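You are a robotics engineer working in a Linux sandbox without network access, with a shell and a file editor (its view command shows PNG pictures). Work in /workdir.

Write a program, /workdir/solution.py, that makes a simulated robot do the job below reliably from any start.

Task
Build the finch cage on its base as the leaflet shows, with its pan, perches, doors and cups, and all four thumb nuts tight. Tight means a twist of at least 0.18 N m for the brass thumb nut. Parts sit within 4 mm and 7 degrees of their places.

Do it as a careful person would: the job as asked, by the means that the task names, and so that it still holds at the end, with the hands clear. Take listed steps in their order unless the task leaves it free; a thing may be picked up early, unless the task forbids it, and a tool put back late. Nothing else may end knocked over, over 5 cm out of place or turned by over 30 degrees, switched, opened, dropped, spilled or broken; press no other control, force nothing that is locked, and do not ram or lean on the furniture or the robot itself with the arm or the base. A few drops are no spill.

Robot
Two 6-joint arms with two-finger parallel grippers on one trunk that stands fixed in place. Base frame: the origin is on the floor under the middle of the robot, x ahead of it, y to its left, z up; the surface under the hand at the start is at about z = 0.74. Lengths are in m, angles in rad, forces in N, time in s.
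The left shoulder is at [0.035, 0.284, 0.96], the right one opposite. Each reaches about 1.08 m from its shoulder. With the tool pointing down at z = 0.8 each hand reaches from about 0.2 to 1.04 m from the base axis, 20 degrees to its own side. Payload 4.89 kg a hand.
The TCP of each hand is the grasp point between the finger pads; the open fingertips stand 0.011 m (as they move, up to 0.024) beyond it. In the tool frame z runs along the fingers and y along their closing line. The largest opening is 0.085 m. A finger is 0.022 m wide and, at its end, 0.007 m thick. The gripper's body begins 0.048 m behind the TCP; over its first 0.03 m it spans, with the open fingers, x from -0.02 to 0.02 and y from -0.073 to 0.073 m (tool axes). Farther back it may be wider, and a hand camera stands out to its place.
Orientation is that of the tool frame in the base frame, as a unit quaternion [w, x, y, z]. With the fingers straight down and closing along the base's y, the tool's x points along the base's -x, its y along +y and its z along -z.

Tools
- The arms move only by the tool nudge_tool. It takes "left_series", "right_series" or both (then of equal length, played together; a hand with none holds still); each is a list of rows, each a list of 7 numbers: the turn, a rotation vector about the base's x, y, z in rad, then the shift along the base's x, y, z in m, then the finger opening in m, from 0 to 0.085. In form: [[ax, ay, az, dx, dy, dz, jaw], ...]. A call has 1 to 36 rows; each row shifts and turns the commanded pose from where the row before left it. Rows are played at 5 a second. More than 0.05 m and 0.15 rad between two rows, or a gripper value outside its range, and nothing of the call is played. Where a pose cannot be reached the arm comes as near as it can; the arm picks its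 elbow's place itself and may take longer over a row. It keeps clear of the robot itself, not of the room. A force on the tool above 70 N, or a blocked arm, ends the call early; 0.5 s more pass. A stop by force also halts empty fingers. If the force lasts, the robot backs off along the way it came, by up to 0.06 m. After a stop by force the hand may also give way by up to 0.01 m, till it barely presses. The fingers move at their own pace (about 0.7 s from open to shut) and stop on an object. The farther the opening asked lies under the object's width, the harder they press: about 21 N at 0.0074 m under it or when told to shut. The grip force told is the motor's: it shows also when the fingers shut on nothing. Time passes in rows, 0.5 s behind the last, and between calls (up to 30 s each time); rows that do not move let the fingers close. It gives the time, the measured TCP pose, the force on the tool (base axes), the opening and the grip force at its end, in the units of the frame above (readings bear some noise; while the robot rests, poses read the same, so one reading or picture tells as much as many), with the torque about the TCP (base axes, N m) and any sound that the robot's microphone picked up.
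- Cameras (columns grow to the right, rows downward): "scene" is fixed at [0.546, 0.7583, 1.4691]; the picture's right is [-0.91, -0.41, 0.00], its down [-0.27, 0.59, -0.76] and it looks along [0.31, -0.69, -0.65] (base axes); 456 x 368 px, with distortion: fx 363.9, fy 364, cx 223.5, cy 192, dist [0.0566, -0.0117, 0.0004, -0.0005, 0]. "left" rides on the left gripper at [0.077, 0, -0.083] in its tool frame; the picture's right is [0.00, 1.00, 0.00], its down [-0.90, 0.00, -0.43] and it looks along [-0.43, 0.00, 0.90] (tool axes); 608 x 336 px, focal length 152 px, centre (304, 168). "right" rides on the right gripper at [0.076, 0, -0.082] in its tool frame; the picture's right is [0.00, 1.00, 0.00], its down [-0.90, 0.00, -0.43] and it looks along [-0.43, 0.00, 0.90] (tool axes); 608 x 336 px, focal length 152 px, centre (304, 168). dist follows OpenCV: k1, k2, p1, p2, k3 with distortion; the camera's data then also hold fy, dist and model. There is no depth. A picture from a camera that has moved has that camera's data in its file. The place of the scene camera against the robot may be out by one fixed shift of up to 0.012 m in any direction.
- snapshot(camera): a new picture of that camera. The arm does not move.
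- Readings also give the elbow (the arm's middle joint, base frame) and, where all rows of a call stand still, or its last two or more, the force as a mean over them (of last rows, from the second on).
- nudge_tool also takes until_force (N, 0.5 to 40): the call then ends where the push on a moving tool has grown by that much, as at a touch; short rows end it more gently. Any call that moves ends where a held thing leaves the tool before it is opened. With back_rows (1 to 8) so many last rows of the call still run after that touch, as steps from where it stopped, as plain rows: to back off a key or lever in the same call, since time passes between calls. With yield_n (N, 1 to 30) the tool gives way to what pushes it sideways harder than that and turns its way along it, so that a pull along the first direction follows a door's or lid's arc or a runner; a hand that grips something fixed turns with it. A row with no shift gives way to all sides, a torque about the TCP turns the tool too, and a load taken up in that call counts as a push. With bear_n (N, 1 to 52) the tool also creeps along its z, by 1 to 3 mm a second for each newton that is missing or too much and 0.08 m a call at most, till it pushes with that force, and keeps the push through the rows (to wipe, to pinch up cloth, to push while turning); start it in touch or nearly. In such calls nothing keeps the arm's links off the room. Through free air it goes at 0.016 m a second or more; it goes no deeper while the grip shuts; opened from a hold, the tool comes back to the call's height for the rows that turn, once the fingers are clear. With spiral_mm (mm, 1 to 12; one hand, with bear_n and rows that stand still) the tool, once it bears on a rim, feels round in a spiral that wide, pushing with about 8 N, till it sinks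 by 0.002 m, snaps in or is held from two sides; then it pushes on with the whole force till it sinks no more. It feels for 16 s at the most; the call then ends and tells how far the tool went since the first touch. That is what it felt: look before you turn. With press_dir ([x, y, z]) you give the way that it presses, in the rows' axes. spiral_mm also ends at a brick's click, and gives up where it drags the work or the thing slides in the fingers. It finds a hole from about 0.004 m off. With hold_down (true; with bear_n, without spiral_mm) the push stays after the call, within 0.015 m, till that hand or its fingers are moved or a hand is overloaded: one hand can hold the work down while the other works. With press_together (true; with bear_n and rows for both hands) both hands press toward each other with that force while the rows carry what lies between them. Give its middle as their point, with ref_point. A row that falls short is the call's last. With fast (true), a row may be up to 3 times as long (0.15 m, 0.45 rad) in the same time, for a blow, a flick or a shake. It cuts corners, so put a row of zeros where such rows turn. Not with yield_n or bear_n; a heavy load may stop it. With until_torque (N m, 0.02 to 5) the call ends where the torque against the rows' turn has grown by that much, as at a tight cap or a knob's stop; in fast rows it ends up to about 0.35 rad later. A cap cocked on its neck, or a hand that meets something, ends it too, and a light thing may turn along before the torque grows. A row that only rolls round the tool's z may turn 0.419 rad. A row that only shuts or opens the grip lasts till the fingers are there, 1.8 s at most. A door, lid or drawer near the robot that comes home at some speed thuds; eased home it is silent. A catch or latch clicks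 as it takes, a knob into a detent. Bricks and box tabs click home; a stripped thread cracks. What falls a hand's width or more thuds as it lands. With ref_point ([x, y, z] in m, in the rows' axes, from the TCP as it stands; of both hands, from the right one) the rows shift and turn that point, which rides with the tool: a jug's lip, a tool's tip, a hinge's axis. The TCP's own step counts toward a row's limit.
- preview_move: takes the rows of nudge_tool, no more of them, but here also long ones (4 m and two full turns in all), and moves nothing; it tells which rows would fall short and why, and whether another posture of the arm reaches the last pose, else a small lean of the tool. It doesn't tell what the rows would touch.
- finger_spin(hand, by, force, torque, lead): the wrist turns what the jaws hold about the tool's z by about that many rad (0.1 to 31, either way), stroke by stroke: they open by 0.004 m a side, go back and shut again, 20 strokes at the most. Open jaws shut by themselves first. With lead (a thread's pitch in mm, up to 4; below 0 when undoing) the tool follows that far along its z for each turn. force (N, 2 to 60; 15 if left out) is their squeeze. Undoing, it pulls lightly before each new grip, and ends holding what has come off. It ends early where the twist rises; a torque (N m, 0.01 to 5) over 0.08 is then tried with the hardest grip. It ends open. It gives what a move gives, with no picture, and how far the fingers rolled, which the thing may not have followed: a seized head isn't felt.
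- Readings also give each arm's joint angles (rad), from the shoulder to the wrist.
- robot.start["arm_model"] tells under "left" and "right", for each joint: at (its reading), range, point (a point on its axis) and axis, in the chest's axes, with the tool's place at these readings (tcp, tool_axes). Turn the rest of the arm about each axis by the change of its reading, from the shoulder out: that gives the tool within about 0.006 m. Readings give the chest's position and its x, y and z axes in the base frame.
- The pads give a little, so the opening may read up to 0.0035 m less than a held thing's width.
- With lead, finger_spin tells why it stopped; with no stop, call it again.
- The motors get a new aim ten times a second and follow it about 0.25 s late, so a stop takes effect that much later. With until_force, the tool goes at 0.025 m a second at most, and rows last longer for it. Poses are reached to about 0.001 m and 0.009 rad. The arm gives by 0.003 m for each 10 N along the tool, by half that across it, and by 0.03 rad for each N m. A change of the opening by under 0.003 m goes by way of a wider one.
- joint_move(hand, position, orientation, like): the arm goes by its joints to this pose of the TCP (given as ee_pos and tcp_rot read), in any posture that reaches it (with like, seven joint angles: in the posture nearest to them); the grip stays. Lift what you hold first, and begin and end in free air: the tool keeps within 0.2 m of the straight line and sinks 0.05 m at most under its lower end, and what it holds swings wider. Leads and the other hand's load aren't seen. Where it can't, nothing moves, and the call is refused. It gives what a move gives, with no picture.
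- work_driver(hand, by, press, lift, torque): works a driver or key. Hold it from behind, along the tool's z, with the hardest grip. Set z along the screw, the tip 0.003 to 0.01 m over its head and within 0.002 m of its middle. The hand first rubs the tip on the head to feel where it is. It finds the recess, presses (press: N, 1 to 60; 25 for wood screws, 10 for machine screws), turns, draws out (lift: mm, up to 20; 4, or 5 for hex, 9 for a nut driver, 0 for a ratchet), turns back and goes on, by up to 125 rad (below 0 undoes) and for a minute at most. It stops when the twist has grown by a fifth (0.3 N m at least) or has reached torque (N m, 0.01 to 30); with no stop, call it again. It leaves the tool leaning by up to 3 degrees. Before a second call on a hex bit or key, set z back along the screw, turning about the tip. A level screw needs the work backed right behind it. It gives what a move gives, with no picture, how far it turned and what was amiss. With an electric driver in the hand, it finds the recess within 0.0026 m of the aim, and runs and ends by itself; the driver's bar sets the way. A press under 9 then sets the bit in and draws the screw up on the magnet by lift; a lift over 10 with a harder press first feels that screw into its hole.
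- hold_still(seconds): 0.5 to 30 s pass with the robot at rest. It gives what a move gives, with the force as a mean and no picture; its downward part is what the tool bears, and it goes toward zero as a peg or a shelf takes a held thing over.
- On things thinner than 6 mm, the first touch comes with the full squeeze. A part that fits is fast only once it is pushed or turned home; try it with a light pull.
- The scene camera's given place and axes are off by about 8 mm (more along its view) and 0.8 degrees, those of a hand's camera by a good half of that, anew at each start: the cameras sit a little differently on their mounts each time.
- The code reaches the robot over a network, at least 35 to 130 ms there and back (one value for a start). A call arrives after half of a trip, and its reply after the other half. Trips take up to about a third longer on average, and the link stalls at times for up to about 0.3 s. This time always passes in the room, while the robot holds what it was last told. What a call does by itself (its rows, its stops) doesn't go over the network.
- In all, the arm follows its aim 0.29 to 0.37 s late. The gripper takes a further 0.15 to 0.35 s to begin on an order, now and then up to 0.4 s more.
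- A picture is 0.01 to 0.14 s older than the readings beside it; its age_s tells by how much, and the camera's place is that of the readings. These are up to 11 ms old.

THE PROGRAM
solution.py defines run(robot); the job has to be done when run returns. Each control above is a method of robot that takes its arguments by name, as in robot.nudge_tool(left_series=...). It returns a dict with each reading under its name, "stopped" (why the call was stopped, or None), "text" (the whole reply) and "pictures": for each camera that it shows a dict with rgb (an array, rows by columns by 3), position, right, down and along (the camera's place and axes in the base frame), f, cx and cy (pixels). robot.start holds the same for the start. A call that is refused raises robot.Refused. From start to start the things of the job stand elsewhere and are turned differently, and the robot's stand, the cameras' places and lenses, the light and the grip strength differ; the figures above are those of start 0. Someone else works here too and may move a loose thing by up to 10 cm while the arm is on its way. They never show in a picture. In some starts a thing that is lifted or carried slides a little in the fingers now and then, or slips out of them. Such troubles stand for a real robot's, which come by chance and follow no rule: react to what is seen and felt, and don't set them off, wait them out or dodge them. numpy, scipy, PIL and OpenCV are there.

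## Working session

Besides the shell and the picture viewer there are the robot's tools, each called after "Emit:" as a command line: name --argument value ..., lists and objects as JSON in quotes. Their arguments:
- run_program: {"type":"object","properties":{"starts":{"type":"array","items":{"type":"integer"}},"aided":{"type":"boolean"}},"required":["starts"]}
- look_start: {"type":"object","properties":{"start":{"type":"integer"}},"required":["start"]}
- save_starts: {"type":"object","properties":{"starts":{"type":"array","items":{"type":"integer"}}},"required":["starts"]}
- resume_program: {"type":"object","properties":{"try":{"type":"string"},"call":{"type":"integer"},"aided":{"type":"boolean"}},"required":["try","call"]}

Start 0 reads:
time_s: 0.0
left_ee_pos: [0.5841, 0.1866, 1.081]
left_tcp_rot: [0.0, 0.0, 1.0, 0.0]
left_force: [-0.2, -0.2, 0.0]
left_ft_torque: [0.03, 0.0, 0.03]
left_width: 0.0854
left_gripper_force: 0.0
left_joint angles: [0.183, 0.166, 0.0, 1.55, 1.716, 1.571, 0.183]
left_elbow: [0.1263, 0.3991, 1.3781]
right_ee_pos: [0.6887, -0.321, 1.0099]
right_tcp_rot: [0.0, 0.0, 1.0, 0.0]
right_force: [0.1, 0.4, 0.3]
right_ft_torque: [0.01, 0.03, -0.02]
right_width: 0.0852
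right_gripper_force: 0.1
right_joint angles: [-0.056, 0.349, 0.0, 1.499, 1.848, 1.571, -0.056]
right_elbow: [0.2059, -0.423, 1.3581]
chest position: [-0.0, -0.0, 0.9599]
chest axes: [[1.0, 0.0, 0.0], [0.0, 1.0, 0.0], [0.0, 0.0, 1.0]]
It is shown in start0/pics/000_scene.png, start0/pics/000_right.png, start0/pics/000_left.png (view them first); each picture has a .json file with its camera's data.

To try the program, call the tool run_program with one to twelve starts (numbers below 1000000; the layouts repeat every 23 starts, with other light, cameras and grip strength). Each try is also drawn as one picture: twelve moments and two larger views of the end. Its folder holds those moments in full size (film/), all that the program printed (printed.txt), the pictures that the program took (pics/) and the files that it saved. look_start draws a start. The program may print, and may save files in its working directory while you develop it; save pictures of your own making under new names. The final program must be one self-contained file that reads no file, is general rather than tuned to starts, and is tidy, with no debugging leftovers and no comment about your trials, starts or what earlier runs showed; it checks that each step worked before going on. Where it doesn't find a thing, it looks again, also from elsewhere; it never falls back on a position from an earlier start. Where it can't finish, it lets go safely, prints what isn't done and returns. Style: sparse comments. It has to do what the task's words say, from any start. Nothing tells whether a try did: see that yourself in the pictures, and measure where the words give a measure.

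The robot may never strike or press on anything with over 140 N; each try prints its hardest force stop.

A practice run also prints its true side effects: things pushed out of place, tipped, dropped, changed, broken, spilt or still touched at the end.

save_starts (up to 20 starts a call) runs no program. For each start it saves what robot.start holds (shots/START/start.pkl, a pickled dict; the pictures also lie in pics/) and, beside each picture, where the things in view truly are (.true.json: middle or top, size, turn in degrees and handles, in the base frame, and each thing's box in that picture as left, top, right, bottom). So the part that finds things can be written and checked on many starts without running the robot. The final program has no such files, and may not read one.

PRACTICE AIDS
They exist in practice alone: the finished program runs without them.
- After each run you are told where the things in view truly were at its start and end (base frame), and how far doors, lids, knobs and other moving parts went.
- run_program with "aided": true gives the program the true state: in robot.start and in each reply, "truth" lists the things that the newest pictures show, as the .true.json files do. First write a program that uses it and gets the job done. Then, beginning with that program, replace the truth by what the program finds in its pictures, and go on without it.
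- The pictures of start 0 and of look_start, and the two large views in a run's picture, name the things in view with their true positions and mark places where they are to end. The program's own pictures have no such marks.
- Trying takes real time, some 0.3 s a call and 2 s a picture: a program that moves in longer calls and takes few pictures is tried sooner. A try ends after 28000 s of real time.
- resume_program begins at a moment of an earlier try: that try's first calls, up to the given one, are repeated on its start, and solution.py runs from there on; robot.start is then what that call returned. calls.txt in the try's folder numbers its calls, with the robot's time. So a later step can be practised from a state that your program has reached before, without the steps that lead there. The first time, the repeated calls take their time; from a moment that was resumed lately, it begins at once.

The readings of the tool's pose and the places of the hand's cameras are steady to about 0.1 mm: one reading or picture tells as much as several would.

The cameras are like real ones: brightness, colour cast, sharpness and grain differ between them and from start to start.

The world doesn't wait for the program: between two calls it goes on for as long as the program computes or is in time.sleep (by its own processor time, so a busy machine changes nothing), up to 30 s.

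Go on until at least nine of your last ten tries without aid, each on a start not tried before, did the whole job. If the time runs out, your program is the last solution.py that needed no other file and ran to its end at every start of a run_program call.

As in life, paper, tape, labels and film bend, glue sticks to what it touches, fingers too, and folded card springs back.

```bash
cd /workdir; ls -laR . | head -50; for f in start0/pics/*.json; do echo $f; cat $f; echo; done; nproc; free -g; python3 -V
```

```text
.:
total 16
drwxr-xr-x  4 agent agent 4096 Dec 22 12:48 .
drwxr-xr-x 22 root  root  4096 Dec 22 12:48 ..
drwxr-xr-x  2 agent agent 4096 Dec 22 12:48 pics
drwxr-xr-x  3 agent agent 4096 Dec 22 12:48 start0

./pics:
total 8
drwxr-xr-x 2 agent agent 4096 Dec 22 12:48 .
drwxr-xr-x 4 agent agent 4096 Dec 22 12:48 ..

./start0:
total 12
drwxr-xr-x 3 agent agent 4096 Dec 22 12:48 .
drwxr-xr-x 4 agent agent 4096 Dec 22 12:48 ..
drwxr-xr-x 2 agent agent 4096 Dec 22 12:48 pics

./start0/pics:
total 872
drwxr-xr-x 2 agent agent   4096 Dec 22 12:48 .
drwxr-xr-x 3 agent agent   4096 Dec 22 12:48 ..
-rw-r--r-- 1 agent agent    196 Jan  1  1970 000_left.json
-rw-r--r-- 1 agent agent 293924 Jan  1  1970 000_left.png
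-rw-r--r-- 1 agent agent    194 Jan  1  1970 000_right.json
-rw-r--r-- 1 agent agent 304696 Jan  1  1970 000_right.png
-rw-r--r-- 1 agent agent    277 Jan  1  1970 000_scene.json
-rw-r--r-- 1 agent agent 267605 Jan  1  1970 000_scene.png
start0/pics/000_left.json
{"position": [0.5067, 0.1862, 1.1636], "right": [0.0005, 1.0, 0.0002], "down": [0.9025, -0.0006, 0.4308], "along": [0.4308, -0.0001, -0.9025], "f": 151.6, "cx": 304.0, "cy": 168.0, "age_s": 0.047}
start0/pics/000_right.json
{"position": [0.6121, -0.3208, 1.0908], "right": [0.0003, 1.0, 0.0001], "down": [0.9025, -0.0003, 0.4307], "along": [0.4307, -0.0, -0.9025], "f": 151.6, "cx": 304.0, "cy": 168.0, "age_s": 0.025}
start0/pics/000_scene.json
{"position": [0.546, 0.7583, 1.4691], "right": [-0.9112, -0.4119, 0.0], "down": [-0.2678, 0.5925, -0.7598], "along": [0.3129, -0.6923, -0.6502], "f": 363.9, "cx": 223.5, "cy": 192.0, "fy": 364.0, "dist": [0.0566, -0.0117, 0.0004, -0.0005, 0], "model": "radial", "age_s": 0.117}
2
               total        used        free      shared  buff/cache   available
Mem:               3           0           3           0           0           3
Swap:              0           0           0
Python 3.13.15
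```

View /workdir/start0/pics/000_scene.png

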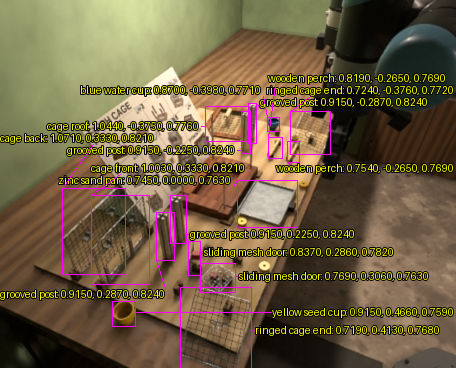

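View /workdir/start0/pics/000_right.png

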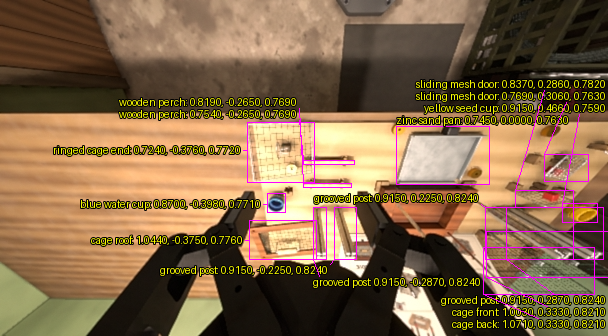

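View /workdir/start0/pics/000_left.png

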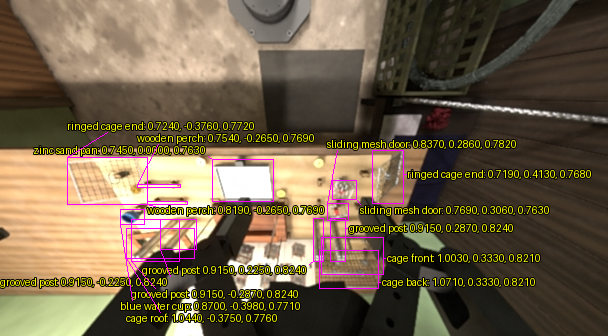

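Emit:
save_starts --starts '[0,1,2,3,4,5,6,7,8,9,10,11]'

```text
shots/0: start.pkl, pics/000_scene.true.json, pics/000_right.true.json, pics/000_left.true.json
shots/1: start.pkl, pics/000_scene.true.json, pics/000_right.true.json, pics/000_left.true.json
shots/2: start.pkl, pics/000_scene.true.json, pics/000_right.true.json, pics/000_left.true.json
shots/3: start.pkl, pics/000_scene.true.json, pics/000_right.true.json, pics/000_left.true.json
shots/4: start.pkl, pics/000_scene.true.json, pics/000_right.true.json, pics/000_left.true.json
shots/5: start.pkl, pics/000_scene.true.json, pics/000_right.true.json, pics/000_left.true.json
shots/6: start.pkl, pics/000_scene.true.json, pics/000_right.true.json, pics/000_left.true.json
shots/7: start.pkl, pics/000_scene.true.json, pics/000_right.true.json, pics/000_left.true.json
shots/8: start.pkl, pics/000_scene.true.json, pics/000_right.true.json, pics/000_left.true.json
shots/9: start.pkl, pics/000_scene.true.json, pics/000_right.true.json, pics/000_left.true.json
shots/10: start.pkl, pics/000_scene.true.json, pics/000_right.true.json, pics/000_left.true.json
shots/11: start.pkl, pics/000_scene.true.json, pics/000_right.true.json, pics/000_left.true.json
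```

Emit:
look_start --start 1

```text
time_s: 0.0
left_ee_pos: [0.6299, 0.3148, 1.0205]
left_tcp_rot: [0.0, 0.0, 1.0, 0.0]
left_force: [0.0, -0.5, 0.1]
left_ft_torque: [0.01, -0.02, -0.01]
left_width: 0.0851
left_gripper_force: 0.0
left_joint angles: [-0.051, 0.209, 0.0, 1.655, 1.864, 1.571, -0.051]
left_elbow: [0.148, 0.4177, 1.3772]
right_ee_pos: [0.543, -0.1391, 1.075]
right_tcp_rot: [0.0, 0.0, 1.0, 0.001]
right_force: [-0.8, 0.3, 0.0]
right_ft_torque: [-0.01, -0.01, 0.01]
right_width: 0.0852
right_gripper_force: 0.0
right_joint angles: [0.284, 0.131, 0.0, 1.606, 1.737, 1.571, 0.284]
right_elbow: [0.1105, -0.3989, 1.3804]
chest position: [0.0, 0.0001, 0.96]
chest axes: [[1.0, 0.0, 0.0], [0.0, 1.0, 0.0], [0.0, 0.0, 1.0]]
pictures: runs/002_start1/pics/000_scene.png, runs/002_start1/pics/000_right.png, runs/002_start1/pics/000_left.png
```

```bash
cd /workdir; ls -R shots/0; for c in scene left right; do python3 -c "
import json
d=json.load(open('shots/0/pics/000_$c.true.json'))
print(type(d))
if isinstance(d,dict):
  for k,v in d.items():
    if isinstance(v,list):
      print(k)
      for x in v: print('  ',x)
    else: print(k,v)
else:
  for x in d: print(x)
"; done; python3 -c "
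import pickle
d=pickle.load(open('shots/0/start.pkl','rb'))
for k,v in d.items():
  if k!='pictures': print(k,v)
  else:
    for c,p in v.items(): print(c,{a:(b if a!='rgb' else b.shape) for a,b in p.items()})
"; pip list 2>/dev/null; which gcc g++ cc clang
```

```text
shots/0:
pics
start.pkl

shots/0/pics:
000_left.json
000_left.png
000_left.true.json
000_right.json
000_right.png
000_right.true.json
000_scene.json
000_scene.png
000_scene.true.json
<class 'dict'>
time_s 0.0
things
   {'name': 'zinc sand pan', 'centre': [0.745, 0.0, 0.763], 'size': [0.16, 0.146, 0.023], 'yaw': -90.0, 'tilt': 0, 'foot_top_z': [0.752, 0.775], 'box': [237, 180, 297, 227]}
   {'name': 'grooved post', 'centre': [0.915, 0.225, 0.824], 'size': [0.02, 0.02, 0.144], 'yaw': -90.0, 'tilt': 0, 'foot_top_z': [0.752, 0.896], 'box': [170, 195, 186, 243]}
   {'name': 'grooved post', 'centre': [0.915, -0.225, 0.824], 'size': [0.02, 0.02, 0.144], 'yaw': -90.0, 'tilt': 0, 'foot_top_z': [0.752, 0.896], 'box': [241, 111, 250, 153]}
   {'name': 'grooved post', 'centre': [0.915, 0.287, 0.824], 'size': [0.02, 0.02, 0.144], 'yaw': -90.0, 'tilt': 0, 'foot_top_z': [0.752, 0.896], 'box': [156, 212, 174, 260]}
   {'name': 'grooved post', 'centre': [0.915, -0.287, 0.824], 'size': [0.02, 0.02, 0.144], 'yaw': -90.0, 'tilt': 0, 'foot_top_z': [0.752, 0.896], 'box': [248, 103, 256, 143]}
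   {'name': 'cage front', 'centre': [1.003, 0.333, 0.821], 'size': [0.188, 0.024, 0.138], 'yaw': -90.0, 'tilt': 3, 'foot_top_z': [0.752, 0.891], 'box': [91, 195, 149, 284]}
   {'name': 'cage back', 'centre': [1.071, 0.333, 0.821], 'size': [0.188, 0.015, 0.138], 'yaw': 90.0, 'tilt': 3, 'foot_top_z': [0.751, 0.89], 'box': [62, 188, 125, 274]}
   {'name': 'ringed cage end', 'centre': [0.719, 0.413, 0.768], 'size': [0.118, 0.049, 0.138], 'yaw': 6.0, 'tilt': 50, 'foot_top_z': [0.704, 0.831], 'box': [180, 287, 251, 373]}
   {'name': 'yellow seed cup', 'centre': [0.915, 0.466, 0.759], 'size': [0.044, 0.044, 0.038], 'yaw': 16.0, 'tilt': 0, 'foot_top_z': [0.74, 0.778], 'box': [112, 301, 135, 326]}
   {'name': 'sliding mesh door', 'centre': [0.769, 0.306, 0.763], 'size': [0.06, 0.022, 0.06], 'yaw': 76.0, 'tilt': 91, 'foot_top_z': [0.752, 0.775], 'box': [200, 263, 235, 292]}
   {'name': 'wooden perch', 'centre': [0.754, -0.265, 0.769], 'size': [0.01, 0.01, 0.123], 'yaw': 0.0, 'tilt': 90, 'foot_top_z': [0.763, 0.775], 'box': [287, 141, 299, 162]}
   {'name': 'ringed cage end', 'centre': [0.724, -0.376, 0.772], 'size': [0.118, 0.049, 0.138], 'yaw': 3.0, 'tilt': 68, 'foot_top_z': [0.71, 0.835], 'box': [290, 111, 330, 154]}
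   {'name': 'blue water cup', 'centre': [0.87, -0.398, 0.771], 'size': [0.044, 0.044, 0.038], 'yaw': -101.0, 'tilt': 0, 'foot_top_z': [0.752, 0.79], 'box': [267, 117, 279, 131]}
   {'name': 'sliding mesh door', 'centre': [0.837, 0.286, 0.782], 'size': [0.06, 0.022, 0.06], 'yaw': -72.0, 'tilt': 3, 'foot_top_z': [0.751, 0.812], 'box': [188, 241, 200, 275]}
   {'name': 'wooden perch', 'centre': [0.819, -0.265, 0.769], 'size': [0.01, 0.01, 0.123], 'yaw': 0.0, 'tilt': 90, 'foot_top_z': [0.763, 0.775], 'box': [268, 137, 282, 158]}
   {'name': 'cage roof', 'centre': [1.044, -0.375, 0.776], 'size': [0.224, 0.152, 0.048], 'yaw': -81.0, 'tilt': 0, 'foot_top_z': [0.752, 0.8], 'box': [205, 106, 249, 141]}
<class 'dict'>
time_s 0.0
things
   {'name': 'zinc sand pan', 'centre': [0.745, 0.0, 0.763], 'size': [0.16, 0.146, 0.023], 'yaw': -90.0, 'tilt': 0, 'foot_top_z': [0.752, 0.775], 'box': [212, 159, 273, 201]}
   {'name': 'grooved post', 'centre': [0.915, 0.225, 0.824], 'size': [0.02, 0.02, 0.144], 'yaw': -90.0, 'tilt': 0, 'foot_top_z': [0.752, 0.896], 'box': [313, 218, 323, 261]}
   {'name': 'grooved post', 'centre': [0.915, -0.225, 0.824], 'size': [0.02, 0.02, 0.144], 'yaw': -90.0, 'tilt': 0, 'foot_top_z': [0.752, 0.896], 'box': [160, 219, 196, 249]}
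   {'name': 'grooved post', 'centre': [0.915, 0.287, 0.824], 'size': [0.02, 0.02, 0.144], 'yaw': -90.0, 'tilt': 0, 'foot_top_z': [0.752, 0.896], 'box': [330, 218, 345, 261]}
   {'name': 'grooved post', 'centre': [0.915, -0.287, 0.824], 'size': [0.02, 0.02, 0.144], 'yaw': -90.0, 'tilt': 0, 'foot_top_z': [0.752, 0.896], 'box': [131, 219, 179, 261]}
   {'name': 'cage front', 'centre': [1.003, 0.333, 0.821], 'size': [0.188, 0.024, 0.138], 'yaw': -90.0, 'tilt': 3, 'foot_top_z': [0.752, 0.891], 'box': [321, 237, 383, 274]}
   {'name': 'cage back', 'centre': [1.071, 0.333, 0.821], 'size': [0.188, 0.015, 0.138], 'yaw': 90.0, 'tilt': 3, 'foot_top_z': [0.751, 0.89], 'box': [319, 250, 378, 288]}
   {'name': 'ringed cage end', 'centre': [0.719, 0.413, 0.768], 'size': [0.118, 0.049, 0.138], 'yaw': 6.0, 'tilt': 50, 'foot_top_z': [0.704, 0.831], 'box': [372, 150, 403, 203]}
   {'name': 'yellow seed cup', 'centre': [0.915, 0.466, 0.759], 'size': [0.044, 0.044, 0.038], 'yaw': 16.0, 'tilt': 0, 'foot_top_z': [0.74, 0.778]}
   {'name': 'sliding mesh door', 'centre': [0.769, 0.306, 0.763], 'size': [0.06, 0.022, 0.06], 'yaw': 76.0, 'tilt': 91, 'foot_top_z': [0.752, 0.775], 'box': [332, 180, 356, 199]}
   {'name': 'wooden perch', 'centre': [0.754, -0.265, 0.769], 'size': [0.01, 0.01, 0.123], 'yaw': 0.0, 'tilt': 90, 'foot_top_z': [0.763, 0.775], 'box': [137, 184, 180, 187]}
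   {'name': 'ringed cage end', 'centre': [0.724, -0.376, 0.772], 'size': [0.118, 0.049, 0.138], 'yaw': 3.0, 'tilt': 68, 'foot_top_z': [0.71, 0.835], 'box': [67, 157, 147, 204]}
   {'name': 'blue water cup', 'centre': [0.87, -0.398, 0.771], 'size': [0.044, 0.044, 0.038], 'yaw': -101.0, 'tilt': 0, 'foot_top_z': [0.752, 0.79], 'box': [120, 209, 144, 224]}
   {'name': 'sliding mesh door', 'centre': [0.837, 0.286, 0.782], 'size': [0.06, 0.022, 0.06], 'yaw': -72.0, 'tilt': 3, 'foot_top_z': [0.751, 0.812], 'box': [327, 203, 348, 220]}
   {'name': 'wooden perch', 'centre': [0.819, -0.265, 0.769], 'size': [0.01, 0.01, 0.123], 'yaw': 0.0, 'tilt': 90, 'foot_top_z': [0.763, 0.775], 'box': [147, 201, 187, 204]}
   {'name': 'cage roof', 'centre': [1.044, -0.375, 0.776], 'size': [0.224, 0.152, 0.048], 'yaw': -81.0, 'tilt': 0, 'foot_top_z': [0.752, 0.8], 'box': [126, 228, 194, 258]}
<class 'dict'>
time_s 0.0
things
   {'name': 'zinc sand pan', 'centre': [0.745, 0.0, 0.763], 'size': [0.16, 0.146, 0.023], 'yaw': -90.0, 'tilt': 0, 'foot_top_z': [0.752, 0.775], 'box': [396, 126, 489, 184]}
   {'name': 'grooved post', 'centre': [0.915, 0.225, 0.824], 'size': [0.02, 0.02, 0.144], 'yaw': -90.0, 'tilt': 0, 'foot_top_z': [0.752, 0.896], 'box': [485, 207, 573, 259]}
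   {'name': 'grooved post', 'centre': [0.915, -0.225, 0.824], 'size': [0.02, 0.02, 0.144], 'yaw': -90.0, 'tilt': 0, 'foot_top_z': [0.752, 0.896], 'box': [334, 207, 356, 259]}
   {'name': 'grooved post', 'centre': [0.915, 0.287, 0.824], 'size': [0.02, 0.02, 0.144], 'yaw': -90.0, 'tilt': 0, 'foot_top_z': [0.752, 0.896], 'box': [506, 207, 603, 259]}
   {'name': 'grooved post', 'centre': [0.915, -0.287, 0.824], 'size': [0.02, 0.02, 0.144], 'yaw': -90.0, 'tilt': 0, 'foot_top_z': [0.752, 0.896], 'box': [313, 207, 326, 259]}
   {'name': 'cage front', 'centre': [1.003, 0.333, 0.821], 'size': [0.188, 0.024, 0.138], 'yaw': -90.0, 'tilt': 3, 'foot_top_z': [0.752, 0.891], 'box': [486, 231, 608, 277]}
   {'name': 'cage back', 'centre': [1.071, 0.333, 0.821], 'size': [0.188, 0.015, 0.138], 'yaw': 90.0, 'tilt': 3, 'foot_top_z': [0.751, 0.89], 'box': [483, 247, 594, 294]}
   {'name': 'ringed cage end', 'centre': [0.719, 0.413, 0.768], 'size': [0.118, 0.049, 0.138], 'yaw': 6.0, 'tilt': 50, 'foot_top_z': [0.704, 0.831]}
   {'name': 'yellow seed cup', 'centre': [0.915, 0.466, 0.759], 'size': [0.044, 0.044, 0.038], 'yaw': 16.0, 'tilt': 0, 'foot_top_z': [0.74, 0.778], 'box': [562, 203, 597, 222]}
   {'name': 'sliding mesh door', 'centre': [0.769, 0.306, 0.763], 'size': [0.06, 0.022, 0.06], 'yaw': 76.0, 'tilt': 91, 'foot_top_z': [0.752, 0.775], 'box': [544, 154, 588, 181]}
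   {'name': 'wooden perch', 'centre': [0.754, -0.265, 0.769], 'size': [0.01, 0.01, 0.123], 'yaw': 0.0, 'tilt': 90, 'foot_top_z': [0.763, 0.775], 'box': [303, 160, 354, 164]}
   {'name': 'ringed cage end', 'centre': [0.724, -0.376, 0.772], 'size': [0.118, 0.049, 0.138], 'yaw': 3.0, 'tilt': 68, 'foot_top_z': [0.71, 0.835], 'box': [247, 122, 314, 182]}
   {'name': 'blue water cup', 'centre': [0.87, -0.398, 0.771], 'size': [0.044, 0.044, 0.038], 'yaw': -101.0, 'tilt': 0, 'foot_top_z': [0.752, 0.79], 'box': [267, 193, 285, 212]}
   {'name': 'sliding mesh door', 'centre': [0.837, 0.286, 0.782], 'size': [0.06, 0.022, 0.06], 'yaw': -72.0, 'tilt': 3, 'foot_top_z': [0.751, 0.812], 'box': [515, 190, 573, 207]}
   {'name': 'wooden perch', 'centre': [0.819, -0.265, 0.769], 'size': [0.01, 0.01, 0.123], 'yaw': 0.0, 'tilt': 90, 'foot_top_z': [0.763, 0.775], 'box': [303, 183, 351, 187]}
   {'name': 'cage roof', 'centre': [1.044, -0.375, 0.776], 'size': [0.224, 0.152, 0.048], 'yaw': -81.0, 'tilt': 0, 'foot_top_z': [0.752, 0.8], 'box': [249, 220, 316, 259]}
stopped None
text time_s: 0.0
left_ee_pos: [0.5841, 0.1866, 1.081]
left_tcp_rot: [0.0, 0.0, 1.0, 0.0]
left_force: [-0.2, -0.2, 0.0]
left_ft_torque: [0.03, 0.0, 0.03]
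left_width: 0.0854
left_gripper_force: 0.0
left_joint angles: [0.183, 0.166, 0.0, 1.55, 1.716, 1.571, 0.183]
left_elbow: [0.1263, 0.3991, 1.3781]
right_ee_pos: [0.6887, -0.321, 1.0099]
right_tcp_rot: [0.0, 0.0, 1.0, 0.0]
right_force: [0.1, 0.4, 0.3]
right_ft_torque: [0.01, 0.03, -0.02]
right_width: 0.0852
right_gripper_force: 0.1
right_joint angles: [-0.056, 0.349, 0.0, 1.499, 1.848, 1.571, -0.056]
right_elbow: [0.2059, -0.423, 1.3581]
chest position: [-0.0, -0.0, 0.9599]
chest axes: [[1.0, 0.0, 0.0], [0.0, 1.0, 0.0], [0.0, 0.0, 1.0]]
time_s 0.0
left_ee_pos [0.5841, 0.1866, 1.081]
left_tcp_rot [0.0, 0.0, 1.0, 0.0]
left_force [-0.2, -0.2, 0.0]
left_ft_torque [0.03, 0.0, 0.03]
left_width 0.0854
left_gripper_force 0.0
left_joint angles [0.183, 0.166, 0.0, 1.55, 1.716, 1.571, 0.183]
left_elbow [0.1263, 0.3991, 1.3781]
right_ee_pos [0.6887, -0.321, 1.0099]
right_tcp_rot [0.0, 0.0, 1.0, 0.0]
right_force [0.1, 0.4, 0.3]
right_ft_torque [0.01, 0.03, -0.02]
right_width 0.0852
right_gripper_force 0.1
right_joint angles [-0.056, 0.349, 0.0, 1.499, 1.848, 1.571, -0.056]
right_elbow [0.2059, -0.423, 1.3581]
chest position [-0.0, -0.0, 0.9599]
chest axes [[1.0, 0.0, 0.0], [0.0, 1.0, 0.0], [0.0, 0.0, 1.0]]
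scene {'position': array([0.546 , 0.7583, 1.4691]), 'right': array([-0.9112, -0.4119,  0.    ]), 'down': array([-0.2678,  0.5925, -0.7598]), 'along': array([ 0.3129, -0.6923, -0.6502]), 'f': 363.9, 'cx': 223.5, 'cy': 192.0, 'fy': 364.0, 'dist': array([ 0.0566, -0.0117,  0.0004, -0.0005,  0.    ]), 'model': 'radial', 'age_s': 0.117, 'rgb': (368, 456, 3)}
right {'position': array([ 0.6121, -0.3208,  1.0908]), 'right': array([3.e-04, 1.e+00, 1.e-04]), 'down': array([ 9.025e-01, -3.000e-04,  4.307e-01]), 'along': array([ 0.4307, -0.    , -0.9025]), 'f': 151.6, 'cx': 304.0, 'cy': 168.0, 'age_s': 0.025, 'rgb': (336, 608, 3)}
left {'position': array([0.5067, 0.1862, 1.1636]), 'right': array([5.e-04, 1.e+00, 2.e-04]), 'down': array([ 9.025e-01, -6.000e-04,  4.308e-01]), 'along': array([ 4.308e-01, -1.000e-04, -9.025e-01]), 'f': 151.6, 'cx': 304.0, 'cy': 168.0, 'age_s': 0.047, 'rgb': (336, 608, 3)}
arm_model {'left': {'at': [0.18326, 0.16528, 0.0, 1.54968, 1.71496, 1.5708, 0.18326], 'range': [[-2.96706, 2.96706], [-1.65806, 1.95477], [0.0, 0.0], [0.03491, 2.86234], [-1.15192, 4.76475], [-2.96706, 2.96706], [-3.05433, 3.05433]], 'point': [[0.06, 0.42, 0.0], [0.0349, 0.2843, 0.0], [0.0349, 0.2843, 0.0], [0.1275, 0.4004, 0.4192], [0.5089, 0.3297, 0.3629], [0.4858, 0.2048, 0.3629], [0.5841, 0.1866, 0.263]], 'axis': [[0.0, 0.0, -1.0], [0.1822, 0.9833, 0.0], [0.0, 0.0, 0.0], [0.1822, 0.9833, 0.0], [-0.1822, -0.9833, 0.0], [0.9833, -0.1822, 0.0001], [-0.0001, 0.0001, 1.0]], 'slides': [False, False, False, False, False, False, False], 'tcp': [0.5841, 0.1866, 0.1209], 'tool_axes': [[-1.0, 0.0, -0.0001], [0.0, 1.0, -0.0001], [0.0001, -0.0001, -1.0]]}, 'right': {'at': [-0.05603, 0.34872, 0.0, 1.49994, 1.84865, 1.57097, -0.05603], 'range': [[-2.96706, 2.96706], [-1.65806, 1.95477], [0.0, 0.0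], [0.03491, 2.86234], [-1.15192, 4.76475], [-2.96706, 2.96706], [-3.05433, 3.05433]], 'point': [[0.06, -0.42, 0.0], [0.0677, -0.2822, 0.0], [0.0677, -0.2822, 0.0], [0.2054, -0.4212, 0.3994], [0.5818, -0.4423, 0.2919], [0.5889, -0.3155, 0.2919], [0.6887, -0.3211, 0.1919]], 'axis': [[0.0, 0.0, 1.0], [0.056, 0.9984, 0.0], [0.0, 0.0, 0.0], [0.056, 0.9984, 0.0], [-0.056, -0.9984, 0.0], [-0.9984, 0.056, 0.0], [0.0, -0.0002, -1.0]], 'slides': [False, False, False, False, False, False, False], 'tcp': [0.6887, -0.3211, 0.0499], 'tool_axes': [[-1.0, 0.0, 0.0], [0.0, 1.0, -0.0002], [0.0, -0.0002, -1.0]]}}which: no gcc in (/usr/local/sbin:/usr/local/bin:/usr/sbin:/usr/bin:/sbin:/bin)
which: no g++ in (/usr/local/sbin:/usr/local/bin:/usr/sbin:/usr/bin:/sbin:/bin)
which: no cc in (/usr/local/sbin:/usr/local/bin:/usr/sbin:/usr/bin:/sbin:/bin)
which: no clang in (/usr/local/sbin:/usr/local/bin:/usr/sbin:/usr/bin:/sbin:/bin)
```

View /workdir/runs/002_start1/pics/000_scene.png

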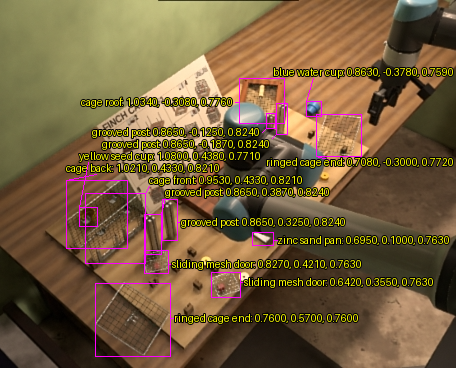

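Emit:
save_starts --starts '[12,13,14,15,16,17,18,19,20,21,22,23,24]'

```text
shots/12: start.pkl, pics/000_scene.true.json, pics/000_right.true.json, pics/000_left.true.json
shots/13: start.pkl, pics/000_scene.true.json, pics/000_right.true.json, pics/000_left.true.json
shots/14: start.pkl, pics/000_scene.true.json, pics/000_right.true.json, pics/000_left.true.json
shots/15: start.pkl, pics/000_scene.true.json, pics/000_right.true.json, pics/000_left.true.json
shots/16: start.pkl, pics/000_scene.true.json, pics/000_right.true.json, pics/000_left.true.json
shots/17: start.pkl, pics/000_scene.true.json, pics/000_right.true.json, pics/000_left.true.json
shots/18: start.pkl, pics/000_scene.true.json, pics/000_right.true.json, pics/000_left.true.json
shots/19: start.pkl, pics/000_scene.true.json, pics/000_right.true.json, pics/000_left.true.json
shots/20: start.pkl, pics/000_scene.true.json, pics/000_right.true.json, pics/000_left.true.json
shots/21: start.pkl, pics/000_scene.true.json, pics/000_right.true.json, pics/000_left.true.json
shots/22: start.pkl, pics/000_scene.true.json, pics/000_right.true.json, pics/000_left.true.json
shots/23: start.pkl, pics/000_scene.true.json, pics/000_right.true.json, pics/000_left.true.json
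shots/24: start.pkl, pics/000_scene.true.json, pics/000_right.true.json, pics/000_left.true.json
```

```bash
cd /workdir; python3 -c "
import numpy, scipy, cv2, PIL; print(numpy.__version__, scipy.__version__, cv2.__version__, PIL.__version__)
import pkgutil; print([m.name for m in pkgutil.iter_modules() if 'site-packages' in str(m.module_finder)])
"
cat > /tmp/alltruth.py <<'E'
import json,sys
for s in range(25):
    seen={}
    for c in ['scene','left','right']:
        for t in json.load(open(f'shots/{s}/pics/000_{c}.true.json'))['things']:
            t.pop('box',None)
            seen[(t['name'],tuple(t.get('centre',t.get('top',[]))))]=t
    pan=[t for t in seen.values() if 'pan' in t['name']][0]
    print('== start',s)
    for k in sorted(seen):
        t=seen[k]
        print('  ',t['name'],t.get('centre'),'yaw',t['yaw'],'tilt',t['tilt'],t['foot_top_z'],{a:b for a,b in t.items() if a not in('name','centre','yaw','tilt','foot_top_z','size')} or '')
E
python3 /tmp/alltruth.py > /tmp/all.txt; head -90 /tmp/all.txt
```

```text
2.3.5 1.16.1 4.12.0 12.3.0
['OpenGL', 'PIL', 'absl', 'etils', 'fsspec', 'glfw', 'importlib_resources', 'mujoco', 'numpy', 'scipy', 'typing_extensions', 'zipp']
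== start 0
   blue water cup [0.87, -0.398, 0.771] yaw -101.0 tilt 0 [0.752, 0.79] 
   cage back [1.071, 0.333, 0.821] yaw 90.0 tilt 3 [0.751, 0.89] 
   cage front [1.003, 0.333, 0.821] yaw -90.0 tilt 3 [0.752, 0.891] 
   cage roof [1.044, -0.375, 0.776] yaw -81.0 tilt 0 [0.752, 0.8] 
   grooved post [0.915, -0.287, 0.824] yaw -90.0 tilt 0 [0.752, 0.896] 
   grooved post [0.915, -0.225, 0.824] yaw -90.0 tilt 0 [0.752, 0.896] 
   grooved post [0.915, 0.225, 0.824] yaw -90.0 tilt 0 [0.752, 0.896] 
   grooved post [0.915, 0.287, 0.824] yaw -90.0 tilt 0 [0.752, 0.896] 
   ringed cage end [0.719, 0.413, 0.768] yaw 6.0 tilt 50 [0.704, 0.831] 
   ringed cage end [0.724, -0.376, 0.772] yaw 3.0 tilt 68 [0.71, 0.835] 
   sliding mesh door [0.769, 0.306, 0.763] yaw 76.0 tilt 91 [0.752, 0.775] 
   sliding mesh door [0.837, 0.286, 0.782] yaw -72.0 tilt 3 [0.751, 0.812] 
   wooden perch [0.754, -0.265, 0.769] yaw 0.0 tilt 90 [0.763, 0.775] 
   wooden perch [0.819, -0.265, 0.769] yaw 0.0 tilt 90 [0.763, 0.775] 
   yellow seed cup [0.915, 0.466, 0.759] yaw 16.0 tilt 0 [0.74, 0.778] 
   zinc sand pan [0.745, 0.0, 0.763] yaw -90.0 tilt 0 [0.752, 0.775] 
== start 1
   blue water cup [0.863, -0.378, 0.759] yaw 136.0 tilt 73 [0.727, 0.791] 
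   cage back [1.021, 0.433, 0.821] yaw 90.0 tilt 3 [0.751, 0.89] 
   cage front [0.953, 0.433, 0.821] yaw -90.0 tilt 3 [0.752, 0.891] 
   cage roof [1.034, -0.308, 0.776] yaw 122.0 tilt 0 [0.752, 0.8] 
   grooved post [0.865, -0.187, 0.824] yaw -90.0 tilt 0 [0.752, 0.896] 
   grooved post [0.865, -0.125, 0.824] yaw -90.0 tilt 0 [0.752, 0.896] 
   grooved post [0.865, 0.325, 0.824] yaw -90.0 tilt 0 [0.752, 0.896] 
   grooved post [0.865, 0.387, 0.824] yaw -90.0 tilt 0 [0.752, 0.896] 
   ringed cage end [0.708, -0.3, 0.772] yaw 14.0 tilt 67 [0.71, 0.834] 
   ringed cage end [0.76, 0.57, 0.76] yaw 100.0 tilt 64 [0.698, 0.821] 
   sliding mesh door [0.642, 0.355, 0.763] yaw 151.0 tilt 90 [0.752, 0.774] 
   sliding mesh door [0.827, 0.421, 0.763] yaw -126.0 tilt 90 [0.752, 0.774] 
   wooden perch [0.704, -0.161, 0.769] yaw 0.0 tilt 90 [0.763, 0.775] 
   wooden perch [0.769, -0.165, 0.769] yaw 0.0 tilt 90 [0.763, 0.775] 
   yellow seed cup [1.08, 0.438, 0.771] yaw -149.0 tilt 0 [0.752, 0.79] 
   zinc sand pan [0.695, 0.1, 0.763] yaw -90.0 tilt 0 [0.752, 0.775] 
== start 2
   blue water cup [0.875, -0.215, 0.771] yaw -131.0 tilt 0 [0.752, 0.79] 
   cage back [1.021, 0.283, 0.821] yaw 90.0 tilt 3 [0.751, 0.89] 
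   cage front [0.953, 0.283, 0.821] yaw -90.0 tilt 3 [0.752, 0.891] 
   cage roof [1.062, -0.44, 0.776] yaw -141.0 tilt 0 [0.752, 0.8] 
   grooved post [0.865, -0.337, 0.824] yaw -90.0 tilt 0 [0.752, 0.896] 
   grooved post [0.865, -0.275, 0.824] yaw -90.0 tilt 0 [0.752, 0.896] 
   grooved post [0.865, 0.175, 0.824] yaw -90.0 tilt 0 [0.752, 0.896] 
   grooved post [0.865, 0.237, 0.824] yaw -90.0 tilt 0 [0.752, 0.896] 
   ringed cage end [0.73, 0.342, 0.82] yaw -180.0 tilt 3 [0.75, 0.89] 
   ringed cage end [0.778, -0.568, 0.758] yaw -4.0 tilt 58 [0.701, 0.816] 
   sliding mesh door [0.733, 0.204, 0.763] yaw -132.0 tilt 90 [0.752, 0.775] 
   sliding mesh door [0.779, 0.389, 0.757] yaw 10.0 tilt 42 [0.727, 0.786] 
   wooden perch [0.704, -0.315, 0.769] yaw 0.0 tilt 90 [0.763, 0.775] 
   wooden perch [0.769, -0.315, 0.769] yaw 0.0 tilt 90 [0.763, 0.775] 
   yellow seed cup [1.071, 0.281, 0.771] yaw 76.0 tilt 0 [0.752, 0.79] 
   zinc sand pan [0.695, -0.05, 0.763] yaw -90.0 tilt 0 [0.752, 0.775] 
== start 3
   blue water cup [0.796, -0.444, 0.771] yaw -178.0 tilt 0 [0.752, 0.79] 
   cage back [1.071, 0.283, 0.821] yaw 90.0 tilt 3 [0.751, 0.89] 
   cage front [1.003, 0.283, 0.821] yaw -90.0 tilt 3 [0.752, 0.891] 
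   cage roof [1.07, -0.395, 0.776] yaw -73.0 tilt 0 [0.752, 0.8] 
   grooved post [0.915, -0.337, 0.824] yaw -90.0 tilt 0 [0.752, 0.896] 
   grooved post [0.915, -0.275, 0.824] yaw -90.0 tilt 0 [0.752, 0.896] 
   grooved post [0.915, 0.175, 0.824] yaw -90.0 tilt 0 [0.752, 0.896] 
   grooved post [0.915, 0.237, 0.824] yaw -90.0 tilt 0 [0.752, 0.896] 
   ringed cage end [0.73, -0.477, 0.776] yaw -73.0 tilt 83 [0.744, 0.808] 
   ringed cage end [0.784, 0.327, 0.77] yaw 179.0 tilt 58 [0.712, 0.828] 
   sliding mesh door [0.738, 0.219, 0.763] yaw -3.0 tilt 90 [0.751, 0.776] 
   sliding mesh door [0.87, 0.416, 0.751] yaw 84.0 tilt 90 [0.74, 0.762] 
   wooden perch [0.754, -0.315, 0.769] yaw 0.0 tilt 90 [0.763, 0.775] 
   wooden perch [0.819, -0.315, 0.769] yaw 0.0 tilt 90 [0.763, 0.775] 
   yellow seed cup [0.948, 0.42, 0.759] yaw -46.0 tilt 0 [0.74, 0.778] 
   zinc sand pan [0.745, -0.05, 0.763] yaw -90.0 tilt 0 [0.752, 0.775] 
== start 4
   blue water cup [0.641, -0.389, 0.771] yaw -65.0 tilt 0 [0.752, 0.79] 
   cage back [1.021, 0.233, 0.821] yaw 90.0 tilt 3 [0.751, 0.89] 
   cage front [0.953, 0.233, 0.821] yaw -90.0 tilt 3 [0.752, 0.891] 
   cage roof [1.062, -0.425, 0.776] yaw 169.0 tilt 0 [0.752, 0.8] 
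   grooved post [0.865, -0.387, 0.824] yaw -90.0 tilt 0 [0.752, 0.896] 
   grooved post [0.865, -0.325, 0.824] yaw -90.0 tilt 0 [0.752, 0.896] 
   grooved post [0.865, 0.125, 0.824] yaw -90.0 tilt 0 [0.752, 0.896] 
   grooved post [0.865, 0.187, 0.824] yaw -90.0 tilt 0 [0.752, 0.896] 
   ringed cage end [0.664, 0.341, 0.768] yaw 14.0 tilt 50 [0.704, 0.831] 
   ringed cage end [0.72, -0.549, 0.76] yaw 46.0 tilt 66 [0.709, 0.811] 
   sliding mesh door [0.785, 0.209, 0.763] yaw -171.0 tilt 91 [0.752, 0.775] 
   sliding mesh door [0.87, 0.341, 0.751] yaw -158.0 tilt 90 [0.74, 0.762] 
   wooden perch [0.704, -0.365, 0.769] yaw 0.0 tilt 90 [0.763, 0.775] 
   wooden perch [0.769, -0.365, 0.769] yaw 0.0 tilt 90 [0.763, 0.775] 
   yellow seed cup [0.792, 0.329, 0.771] yaw -90.0 tilt 0 [0.752, 0.79] 
   zinc sand pan [0.695, -0.1, 0.763] yaw -90.0 tilt 0 [0.752, 0.775] 
== start 5
   blue water cup [0.723, -0.144, 0.771] yaw 6.0 tilt 0 [0.752, 0.79] 
   cage back [1.021, 0.333, 0.821] yaw 90.0 tilt 3 [0.751, 0.89] 
   cage front [0.953, 0.333, 0.821] yaw -90.0 tilt 3 [0.752, 0.891] 
   cage roof [1.008, -0.377, 0.776] yaw 76.0 tilt 0 [0.752, 0.8] 
```

```bash
cd /workdir; mkdir -p dev; cat > dev/alltruth.py <<'E'
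import json,sys
import numpy as np
def truth(s):
    seen={}
    for c in ['scene','left','right']:
        for t in json.load(open(f'/workdir/shots/{s}/pics/000_{c}.true.json'))['things']:
            t.pop('box',None)
            seen[(t['name'],tuple(t.get('centre',t.get('top',[]))))]=t
    return [seen[k] for k in sorted(seen)]
if __name__=='__main__':
  for nm in ['pan','post','front','back','perch','roof','end','door','blue','yellow']:
    print('=====',nm)
    for s in range(25):
        T=truth(s)
        pan=[t for t in T if 'pan' in t['name']]
        o=np.array(pan[0]['centre']); o[2]=0
        if nm=='pan': o*=0
        print(s,' | '.join('%s y%d t%d'%(' '.join('%d'%round(v*1000) for v in np.array(t['centre'])-o),t['yaw'],t['tilt']) for t in T if nm in t['name']))
  print(set(t['name'] for s in range(25) for t in truth(s)))
E
python3 dev/alltruth.py
```

```text
===== pan
0 745 0 763 y-90 t0
1 695 100 763 y-90 t0
2 695 -50 763 y-90 t0
3 745 -50 763 y-90 t0
4 695 -100 763 y-90 t0
5 695 0 763 y-90 t0
6 745 -50 763 y-90 t0
7 695 -50 763 y-90 t0
8 695 50 763 y-90 t0
9 695 100 763 y-90 t0
10 695 -100 763 y-90 t0
11 695 0 763 y-90 t0
12 695 -50 763 y-90 t0
13 745 0 763 y-90 t0
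14 695 100 763 y-90 t0
15 695 50 763 y-90 t0
16 695 -100 763 y-90 t0
17 695 50 763 y-90 t0
18 695 100 763 y-90 t0
19 745 -50 763 y-90 t0
20 745 0 763 y-90 t0
21 695 100 763 y-90 t0
22 695 0 763 y-90 t0
23 745 0 763 y-90 t0
24 695 100 763 y-90 t0
===== post
0 170 -287 824 y-90 t0 | 170 -225 824 y-90 t0 | 170 225 824 y-90 t0 | 170 287 824 y-90 t0
1 170 -287 824 y-90 t0 | 170 -225 824 y-90 t0 | 170 225 824 y-90 t0 | 170 287 824 y-90 t0
2 170 -287 824 y-90 t0 | 170 -225 824 y-90 t0 | 170 225 824 y-90 t0 | 170 287 824 y-90 t0
3 170 -287 824 y-90 t0 | 170 -225 824 y-90 t0 | 170 225 824 y-90 t0 | 170 287 824 y-90 t0
4 170 -287 824 y-90 t0 | 170 -225 824 y-90 t0 | 170 225 824 y-90 t0 | 170 287 824 y-90 t0
5 170 -287 824 y-90 t0 | 170 -225 824 y-90 t0 | 170 225 824 y-90 t0 | 170 287 824 y-90 t0
6 170 -287 824 y-90 t0 | 170 -225 824 y-90 t0 | 170 225 824 y-90 t0 | 170 287 824 y-90 t0
7 170 -287 824 y-90 t0 | 170 -225 824 y-90 t0 | 170 225 824 y-90 t0 | 170 287 824 y-90 t0
8 170 -287 824 y-90 t0 | 170 -225 824 y-90 t0 | 170 225 824 y-90 t0 | 170 287 824 y-90 t0
9 170 -287 824 y-90 t0 | 170 -225 824 y-90 t0 | 170 225 824 y-90 t0 | 170 287 824 y-90 t0
10 170 -287 824 y-90 t0 | 170 -225 824 y-90 t0 | 170 225 824 y-90 t0 | 170 287 824 y-90 t0
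11 170 -287 824 y-90 t0 | 170 -225 824 y-90 t0 | 170 225 824 y-90 t0 | 170 287 824 y-90 t0
12 170 -287 824 y-90 t0 | 170 -225 824 y-90 t0 | 170 225 824 y-90 t0 | 170 287 824 y-90 t0
13 170 -287 824 y-90 t0 | 170 -225 824 y-90 t0 | 170 225 824 y-90 t0 | 170 287 824 y-90 t0
14 170 -287 824 y-90 t0 | 170 -225 824 y-90 t0 | 170 225 824 y-90 t0 | 170 287 824 y-90 t0
15 170 -287 824 y-90 t0 | 170 -225 824 y-90 t0 | 170 225 824 y-90 t0 | 170 287 824 y-90 t0
16 170 -287 824 y-90 t0 | 170 -225 824 y-90 t0 | 170 225 824 y-90 t0 | 170 287 824 y-90 t0
17 170 -287 824 y-90 t0 | 170 -225 824 y-90 t0 | 170 225 824 y-90 t0 | 170 287 824 y-90 t0
18 170 -287 824 y-90 t0 | 170 -225 824 y-90 t0 | 170 225 824 y-90 t0 | 170 287 824 y-90 t0
19 170 -287 824 y-90 t0 | 170 -225 824 y-90 t0 | 170 225 824 y-90 t0 | 170 287 824 y-90 t0
20 170 -287 824 y-90 t0 | 170 -225 824 y-90 t0 | 170 225 824 y-90 t0 | 170 287 824 y-90 t0
21 170 -287 824 y-90 t0 | 170 -225 824 y-90 t0 | 170 225 824 y-90 t0 | 170 287 824 y-90 t0
22 170 -287 824 y-90 t0 | 170 -225 824 y-90 t0 | 170 225 824 y-90 t0 | 170 287 824 y-90 t0
23 170 -287 824 y-90 t0 | 170 -225 824 y-90 t0 | 170 225 824 y-90 t0 | 170 287 824 y-90 t0
24 170 -287 824 y-90 t0 | 170 -225 824 y-90 t0 | 170 225 824 y-90 t0 | 170 287 824 y-90 t0
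===== front
0 258 333 821 y-90 t3
1 258 333 821 y-90 t3
2 258 333 821 y-90 t3
3 258 333 821 y-90 t3
4 258 333 821 y-90 t3
5 258 333 821 y-90 t3
6 258 333 821 y-90 t3
7 258 333 821 y-90 t3
8 258 333 821 y-90 t3
9 258 333 821 y-90 t3
10 258 333 821 y-90 t3
11 258 333 821 y-90 t3
12 258 333 821 y-90 t3
13 258 333 821 y-90 t3
14 258 333 821 y-90 t3
15 258 333 821 y-90 t3
16 258 333 821 y-90 t3
17 259 333 821 y-90 t3
18 258 333 821 y-90 t3
19 258 333 821 y-90 t3
20 258 333 821 y-90 t3
21 258 333 821 y-90 t3
22 258 333 821 y-90 t3
23 258 333 821 y-90 t3
24 258 333 821 y-90 t3
===== back
0 326 333 821 y90 t3
1 326 333 821 y90 t3
2 326 333 821 y90 t3
3 326 333 821 y90 t3
4 326 333 821 y90 t3
5 326 333 821 y90 t3
6 326 333 821 y90 t3
7 326 333 821 y90 t3
8 326 333 821 y90 t3
9 326 333 821 y90 t3
10 326 333 821 y90 t3
11 326 333 821 y90 t3
12 326 333 821 y90 t3
13 326 333 821 y90 t3
14 326 333 821 y90 t3
15 326 333 821 y90 t3
16 326 333 821 y90 t3
17 326 333 821 y90 t3
18 326 333 821 y90 t3
19 326 333 821 y90 t3
20 326 333 821 y90 t3
21 326 333 821 y90 t3
22 326 333 821 y90 t3
23 326 333 821 y90 t3
24 326 333 821 y90 t3
===== perch
0 9 -265 769 y0 t90 | 74 -265 769 y0 t90
1 9 -261 769 y0 t90 | 74 -265 769 y0 t90
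2 9 -265 769 y0 t90 | 74 -265 769 y0 t90
3 9 -265 769 y0 t90 | 74 -265 769 y0 t90
4 9 -265 769 y0 t90 | 74 -265 769 y0 t90
5 9 -265 769 y0 t90 | 74 -265 769 y0 t90
6 9 -265 769 y0 t90 | 74 -265 769 y0 t90
7 9 -265 769 y0 t90 | 74 -265 769 y0 t90
8 9 -265 769 y0 t90 | 74 -265 769 y0 t90
9 9 -265 769 y0 t90 | 74 -265 769 y0 t90
10 9 -265 769 y0 t90 | 74 -265 769 y0 t90
11 9 -265 769 y0 t90 | 74 -265 769 y0 t90
12 9 -265 769 y0 t90 | 74 -265 769 y0 t90
13 9 -265 769 y0 t90 | 74 -265 769 y0 t90
14 9 -265 769 y0 t90 | 74 -265 769 y0 t90
15 9 -265 769 y0 t90 | 74 -265 769 y0 t90
16 9 -265 769 y0 t90 | 74 -265 769 y0 t90
17 9 -265 769 y0 t90 | 74 -265 769 y0 t90
18 9 -265 769 y0 t90 | 74 -265 769 y0 t90
19 9 -265 769 y0 t90 | 74 -265 769 y0 t90
20 9 -265 769 y0 t90 | 74 -265 769 y0 t90
21 9 -265 769 y0 t90 | 74 -265 769 y0 t90
22 9 -265 769 y0 t90 | 74 -265 769 y0 t90
23 9 -265 769 y0 t90 | 74 -265 769 y0 t90
24 9 -261 769 y0 t90 | 74 -265 769 y0 t90
===== roof
0 299 -375 776 y-81 t0
1 339 -408 776 y122 t0
2 367 -390 776 y-141 t0
3 325 -345 776 y-73 t0
4 367 -325 776 y169 t0
5 313 -377 776 y76 t0
6 323 -423 776 y-70 t0
7 344 -413 776 y62 t0
8 382 -332 776 y-18 t0
9 379 -381 776 y-116 t0
10 343 -363 776 y-165 t0
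11 346 -360 776 y-29 t0
12 385 -355 776 y-164 t0
13 360 -372 776 y55 t0
14 318 -408 776 y-93 t0
15 367 -376 776 y-16 t0
16 369 -313 776 y3 t0
17 346 -389 776 y99 t0
18 359 -362 776 y-86 t0
19 369 -351 776 y6 t0
20 324 -327 776 y-179 t0
21 310 -382 776 y100 t0
22 357 -368 776 y171 t0
23 299 -375 776 y-81 t0
24 339 -408 776 y122 t0
===== end
0 -26 413 768 y6 t50 | -21 -376 772 y3 t68
1 13 -400 772 y14 t67 | 65 470 760 y100 t64
2 35 392 820 y-180 t3 | 83 -518 758 y-4 t58
3 -15 -427 776 y-73 t83 | 39 377 770 y179 t58
4 -31 441 768 y14 t50 | 25 -449 760 y46 t66
5 -28 243 770 y165 t58 | 58 -389 774 y-3 t72
6 21 -443 760 y-33 t66 | 61 269 772 y-139 t68
7 11 401 773 y-179 t68 | 21 -480 758 y-133 t58
8 8 376 773 y147 t70 | 181 -516 758 y5 t58
9 -16 336 770 y-73 t58 | 28 -487 763 y-73 t90
10 -21 -474 758 y167 t58 | 73 397 772 y-123 t66
11 2 -432 768 y-164 t50 | 111 420 776 y-119 t83
12 55 -416 770 y93 t58 | 78 382 772 y-143 t67
13 -34 -441 774 y29 t90 | 9 355 770 y-80 t58
14 1 383 770 y-66 t58 | 47 -488 758 y-158 t58
15 -26 207 772 y-137 t68 | 31 -513 758 y-2 t58
16 -36 428 768 y-3 t50 | 33 -521 758 y7 t58
17 -35 316 770 y-177 t58 | 164 -468 781 y3 t49
18 -19 -441 768 y-149 t50 | 73 366 773 y-156 t71
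19 46 396 768 y-8 t50 | 115 -484 758 y154 t58
20 18 -456 768 y-169 t50 | 131 410 770 y-92 t58
21 58 483 758 y-46 t58 | 76 -472 760 y-73 t65
22 -12 -439 762 y-20 t77 | 50 521 758 y172 t58
23 -26 413 768 y6 t50 | -21 -376 772 y3 t68
24 13 -400 772 y14 t67 | 65 470 760 y100 t64
===== door
0 24 306 763 y76 t91 | 92 286 782 y-72 t3
1 -53 255 763 y151 t90 | 132 321 763 y-126 t90
2 38 254 763 y-132 t90 | 84 439 757 y10 t42
3 -7 269 763 y-3 t90 | 125 466 751 y84 t90
4 90 309 763 y-171 t91 | 175 441 751 y-158 t90
5 153 162 760 y-22 t60 | 184 400 763 y96 t90
6 -70 254 763 y-28 t90 | 118 277 763 y92 t90
7 45 218 763 y2 t91 | 130 325 763 y-154 t90
8 -61 250 763 y-42 t90 | -46 320 760 y-28 t60
9 193 388 763 y-155 t90 | 239 476 748 y179 t60
10 -65 296 763 y79 t90 | 220 283 763 y-86 t90
11 -54 152 763 y139 t90 | -37 302 763 y83 t90
12 -54 259 763 y-121 t90 | 84 269 763 y164 t90
13 -35 124 763 y173 t90 | 96 197 762 y167 t81
14 -71 259 763 y-45 t90 | -3 203 763 y29 t90
15 37 209 763 y89 t90 | 114 211 760 y-100 t60
16 48 192 763 y-172 t90 | 109 304 760 y-22 t60
17 9 431 763 y175 t90 | 60 170 763 y49 t90
18 -21 337 762 y-125 t56 | 85 165 760 y175 t60
19 -33 258 763 y-141 t90 | 84 157 763 y-90 t90
20 119 265 763 y-27 t90 | 195 184 763 y89 t90
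21 -57 236 763 y-24 t90 | 158 372 760 y104 t60
22 -63 157 763 y108 t90 | 123 240 760 y-122 t60
23 24 306 763 y76 t91 | 92 286 782 y-72 t3
24 -53 255 763 y151 t90 | 132 321 763 y-126 t90
===== blue
0 125 -398 771 y-101 t0
1 168 -478 759 y136 t73
2 180 -165 771 y-131 t0
3 51 -394 771 y-178 t0
4 -54 -289 771 y-65 t0
5 28 -144 771 y6 t0
6 -44 -272 771 y-63 t0
7 179 -412 771 y-62 t0
8 132 -352 771 y-99 t0
9 214 -468 760 y-176 t71
10 -41 -268 771 y-166 t0
11 159 -435 771 y-162 t0
12 201 -417 771 y-22 t0
13 183 -435 771 y-166 t0
14 179 -461 759 y-64 t0
15 168 -469 759 y-64 t0
16 -63 -172 771 y-150 t0
17 164 -477 759 y63 t0
18 138 -424 771 y169 t0
19 181 -158 771 y-90 t0
20 -68 -321 771 y-22 t0
21 147 -390 771 y104 t0
22 101 -460 759 y-49 t0
23 125 -398 771 y-101 t0
24 168 -478 759 y136 t73
===== yellow
0 170 466 759 y16 t0
1 385 338 771 y-149 t0
2 376 331 771 y76 t0
3 203 470 759 y-46 t0
4 97 429 771 y-90 t0
5 60 473 759 y84 t0
6 193 362 771 y-139 t0
7 134 487 759 y37 t73
8 389 362 771 y65 t0
9 92 192 771 y165 t0
10 190 457 759 y-118 t0
11 187 381 771 y-156 t0
12 156 163 771 y58 t0
13 56 456 759 y-91 t0
14 394 287 771 y6 t0
15 160 430 771 y-150 t0
16 138 439 771 y-52 t0
17 404 337 771 y-173 t0
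18 -76 319 771 y79 t0
19 166 472 759 y-45 t73
20 -37 436 771 y30 t0
21 -19 330 771 y88 t0
22 -72 301 771 y43 t0
23 170 466 759 y16 t0
24 385 338 771 y-149 t0
{'cage front', 'cage back', 'yellow seed cup', 'blue water cup', 'cage roof', 'sliding mesh door', 'wooden perch', 'grooved post', 'zinc sand pan', 'ringed cage end'}
```

```bash
cd /workdir; cat > dev/up.py <<'E'
import sys,cv2
# up.py in out scale [x0 y0 x1 y1]
im=cv2.imread(sys.argv[1]); s=float(sys.argv[3])
if len(sys.argv)>4:
    x0,y0,x1,y1=map(int,sys.argv[4:8]); im=im[y0:y1,x0:x1]
cv2.imwrite(sys.argv[2],cv2.resize(im,None,fx=s,fy=s,interpolation=cv2.INTER_CUBIC))
E
python3 dev/up.py shots/0/pics/000_scene.png /tmp/a.png 4 30 50 350 368
```

```text
(no output)
```

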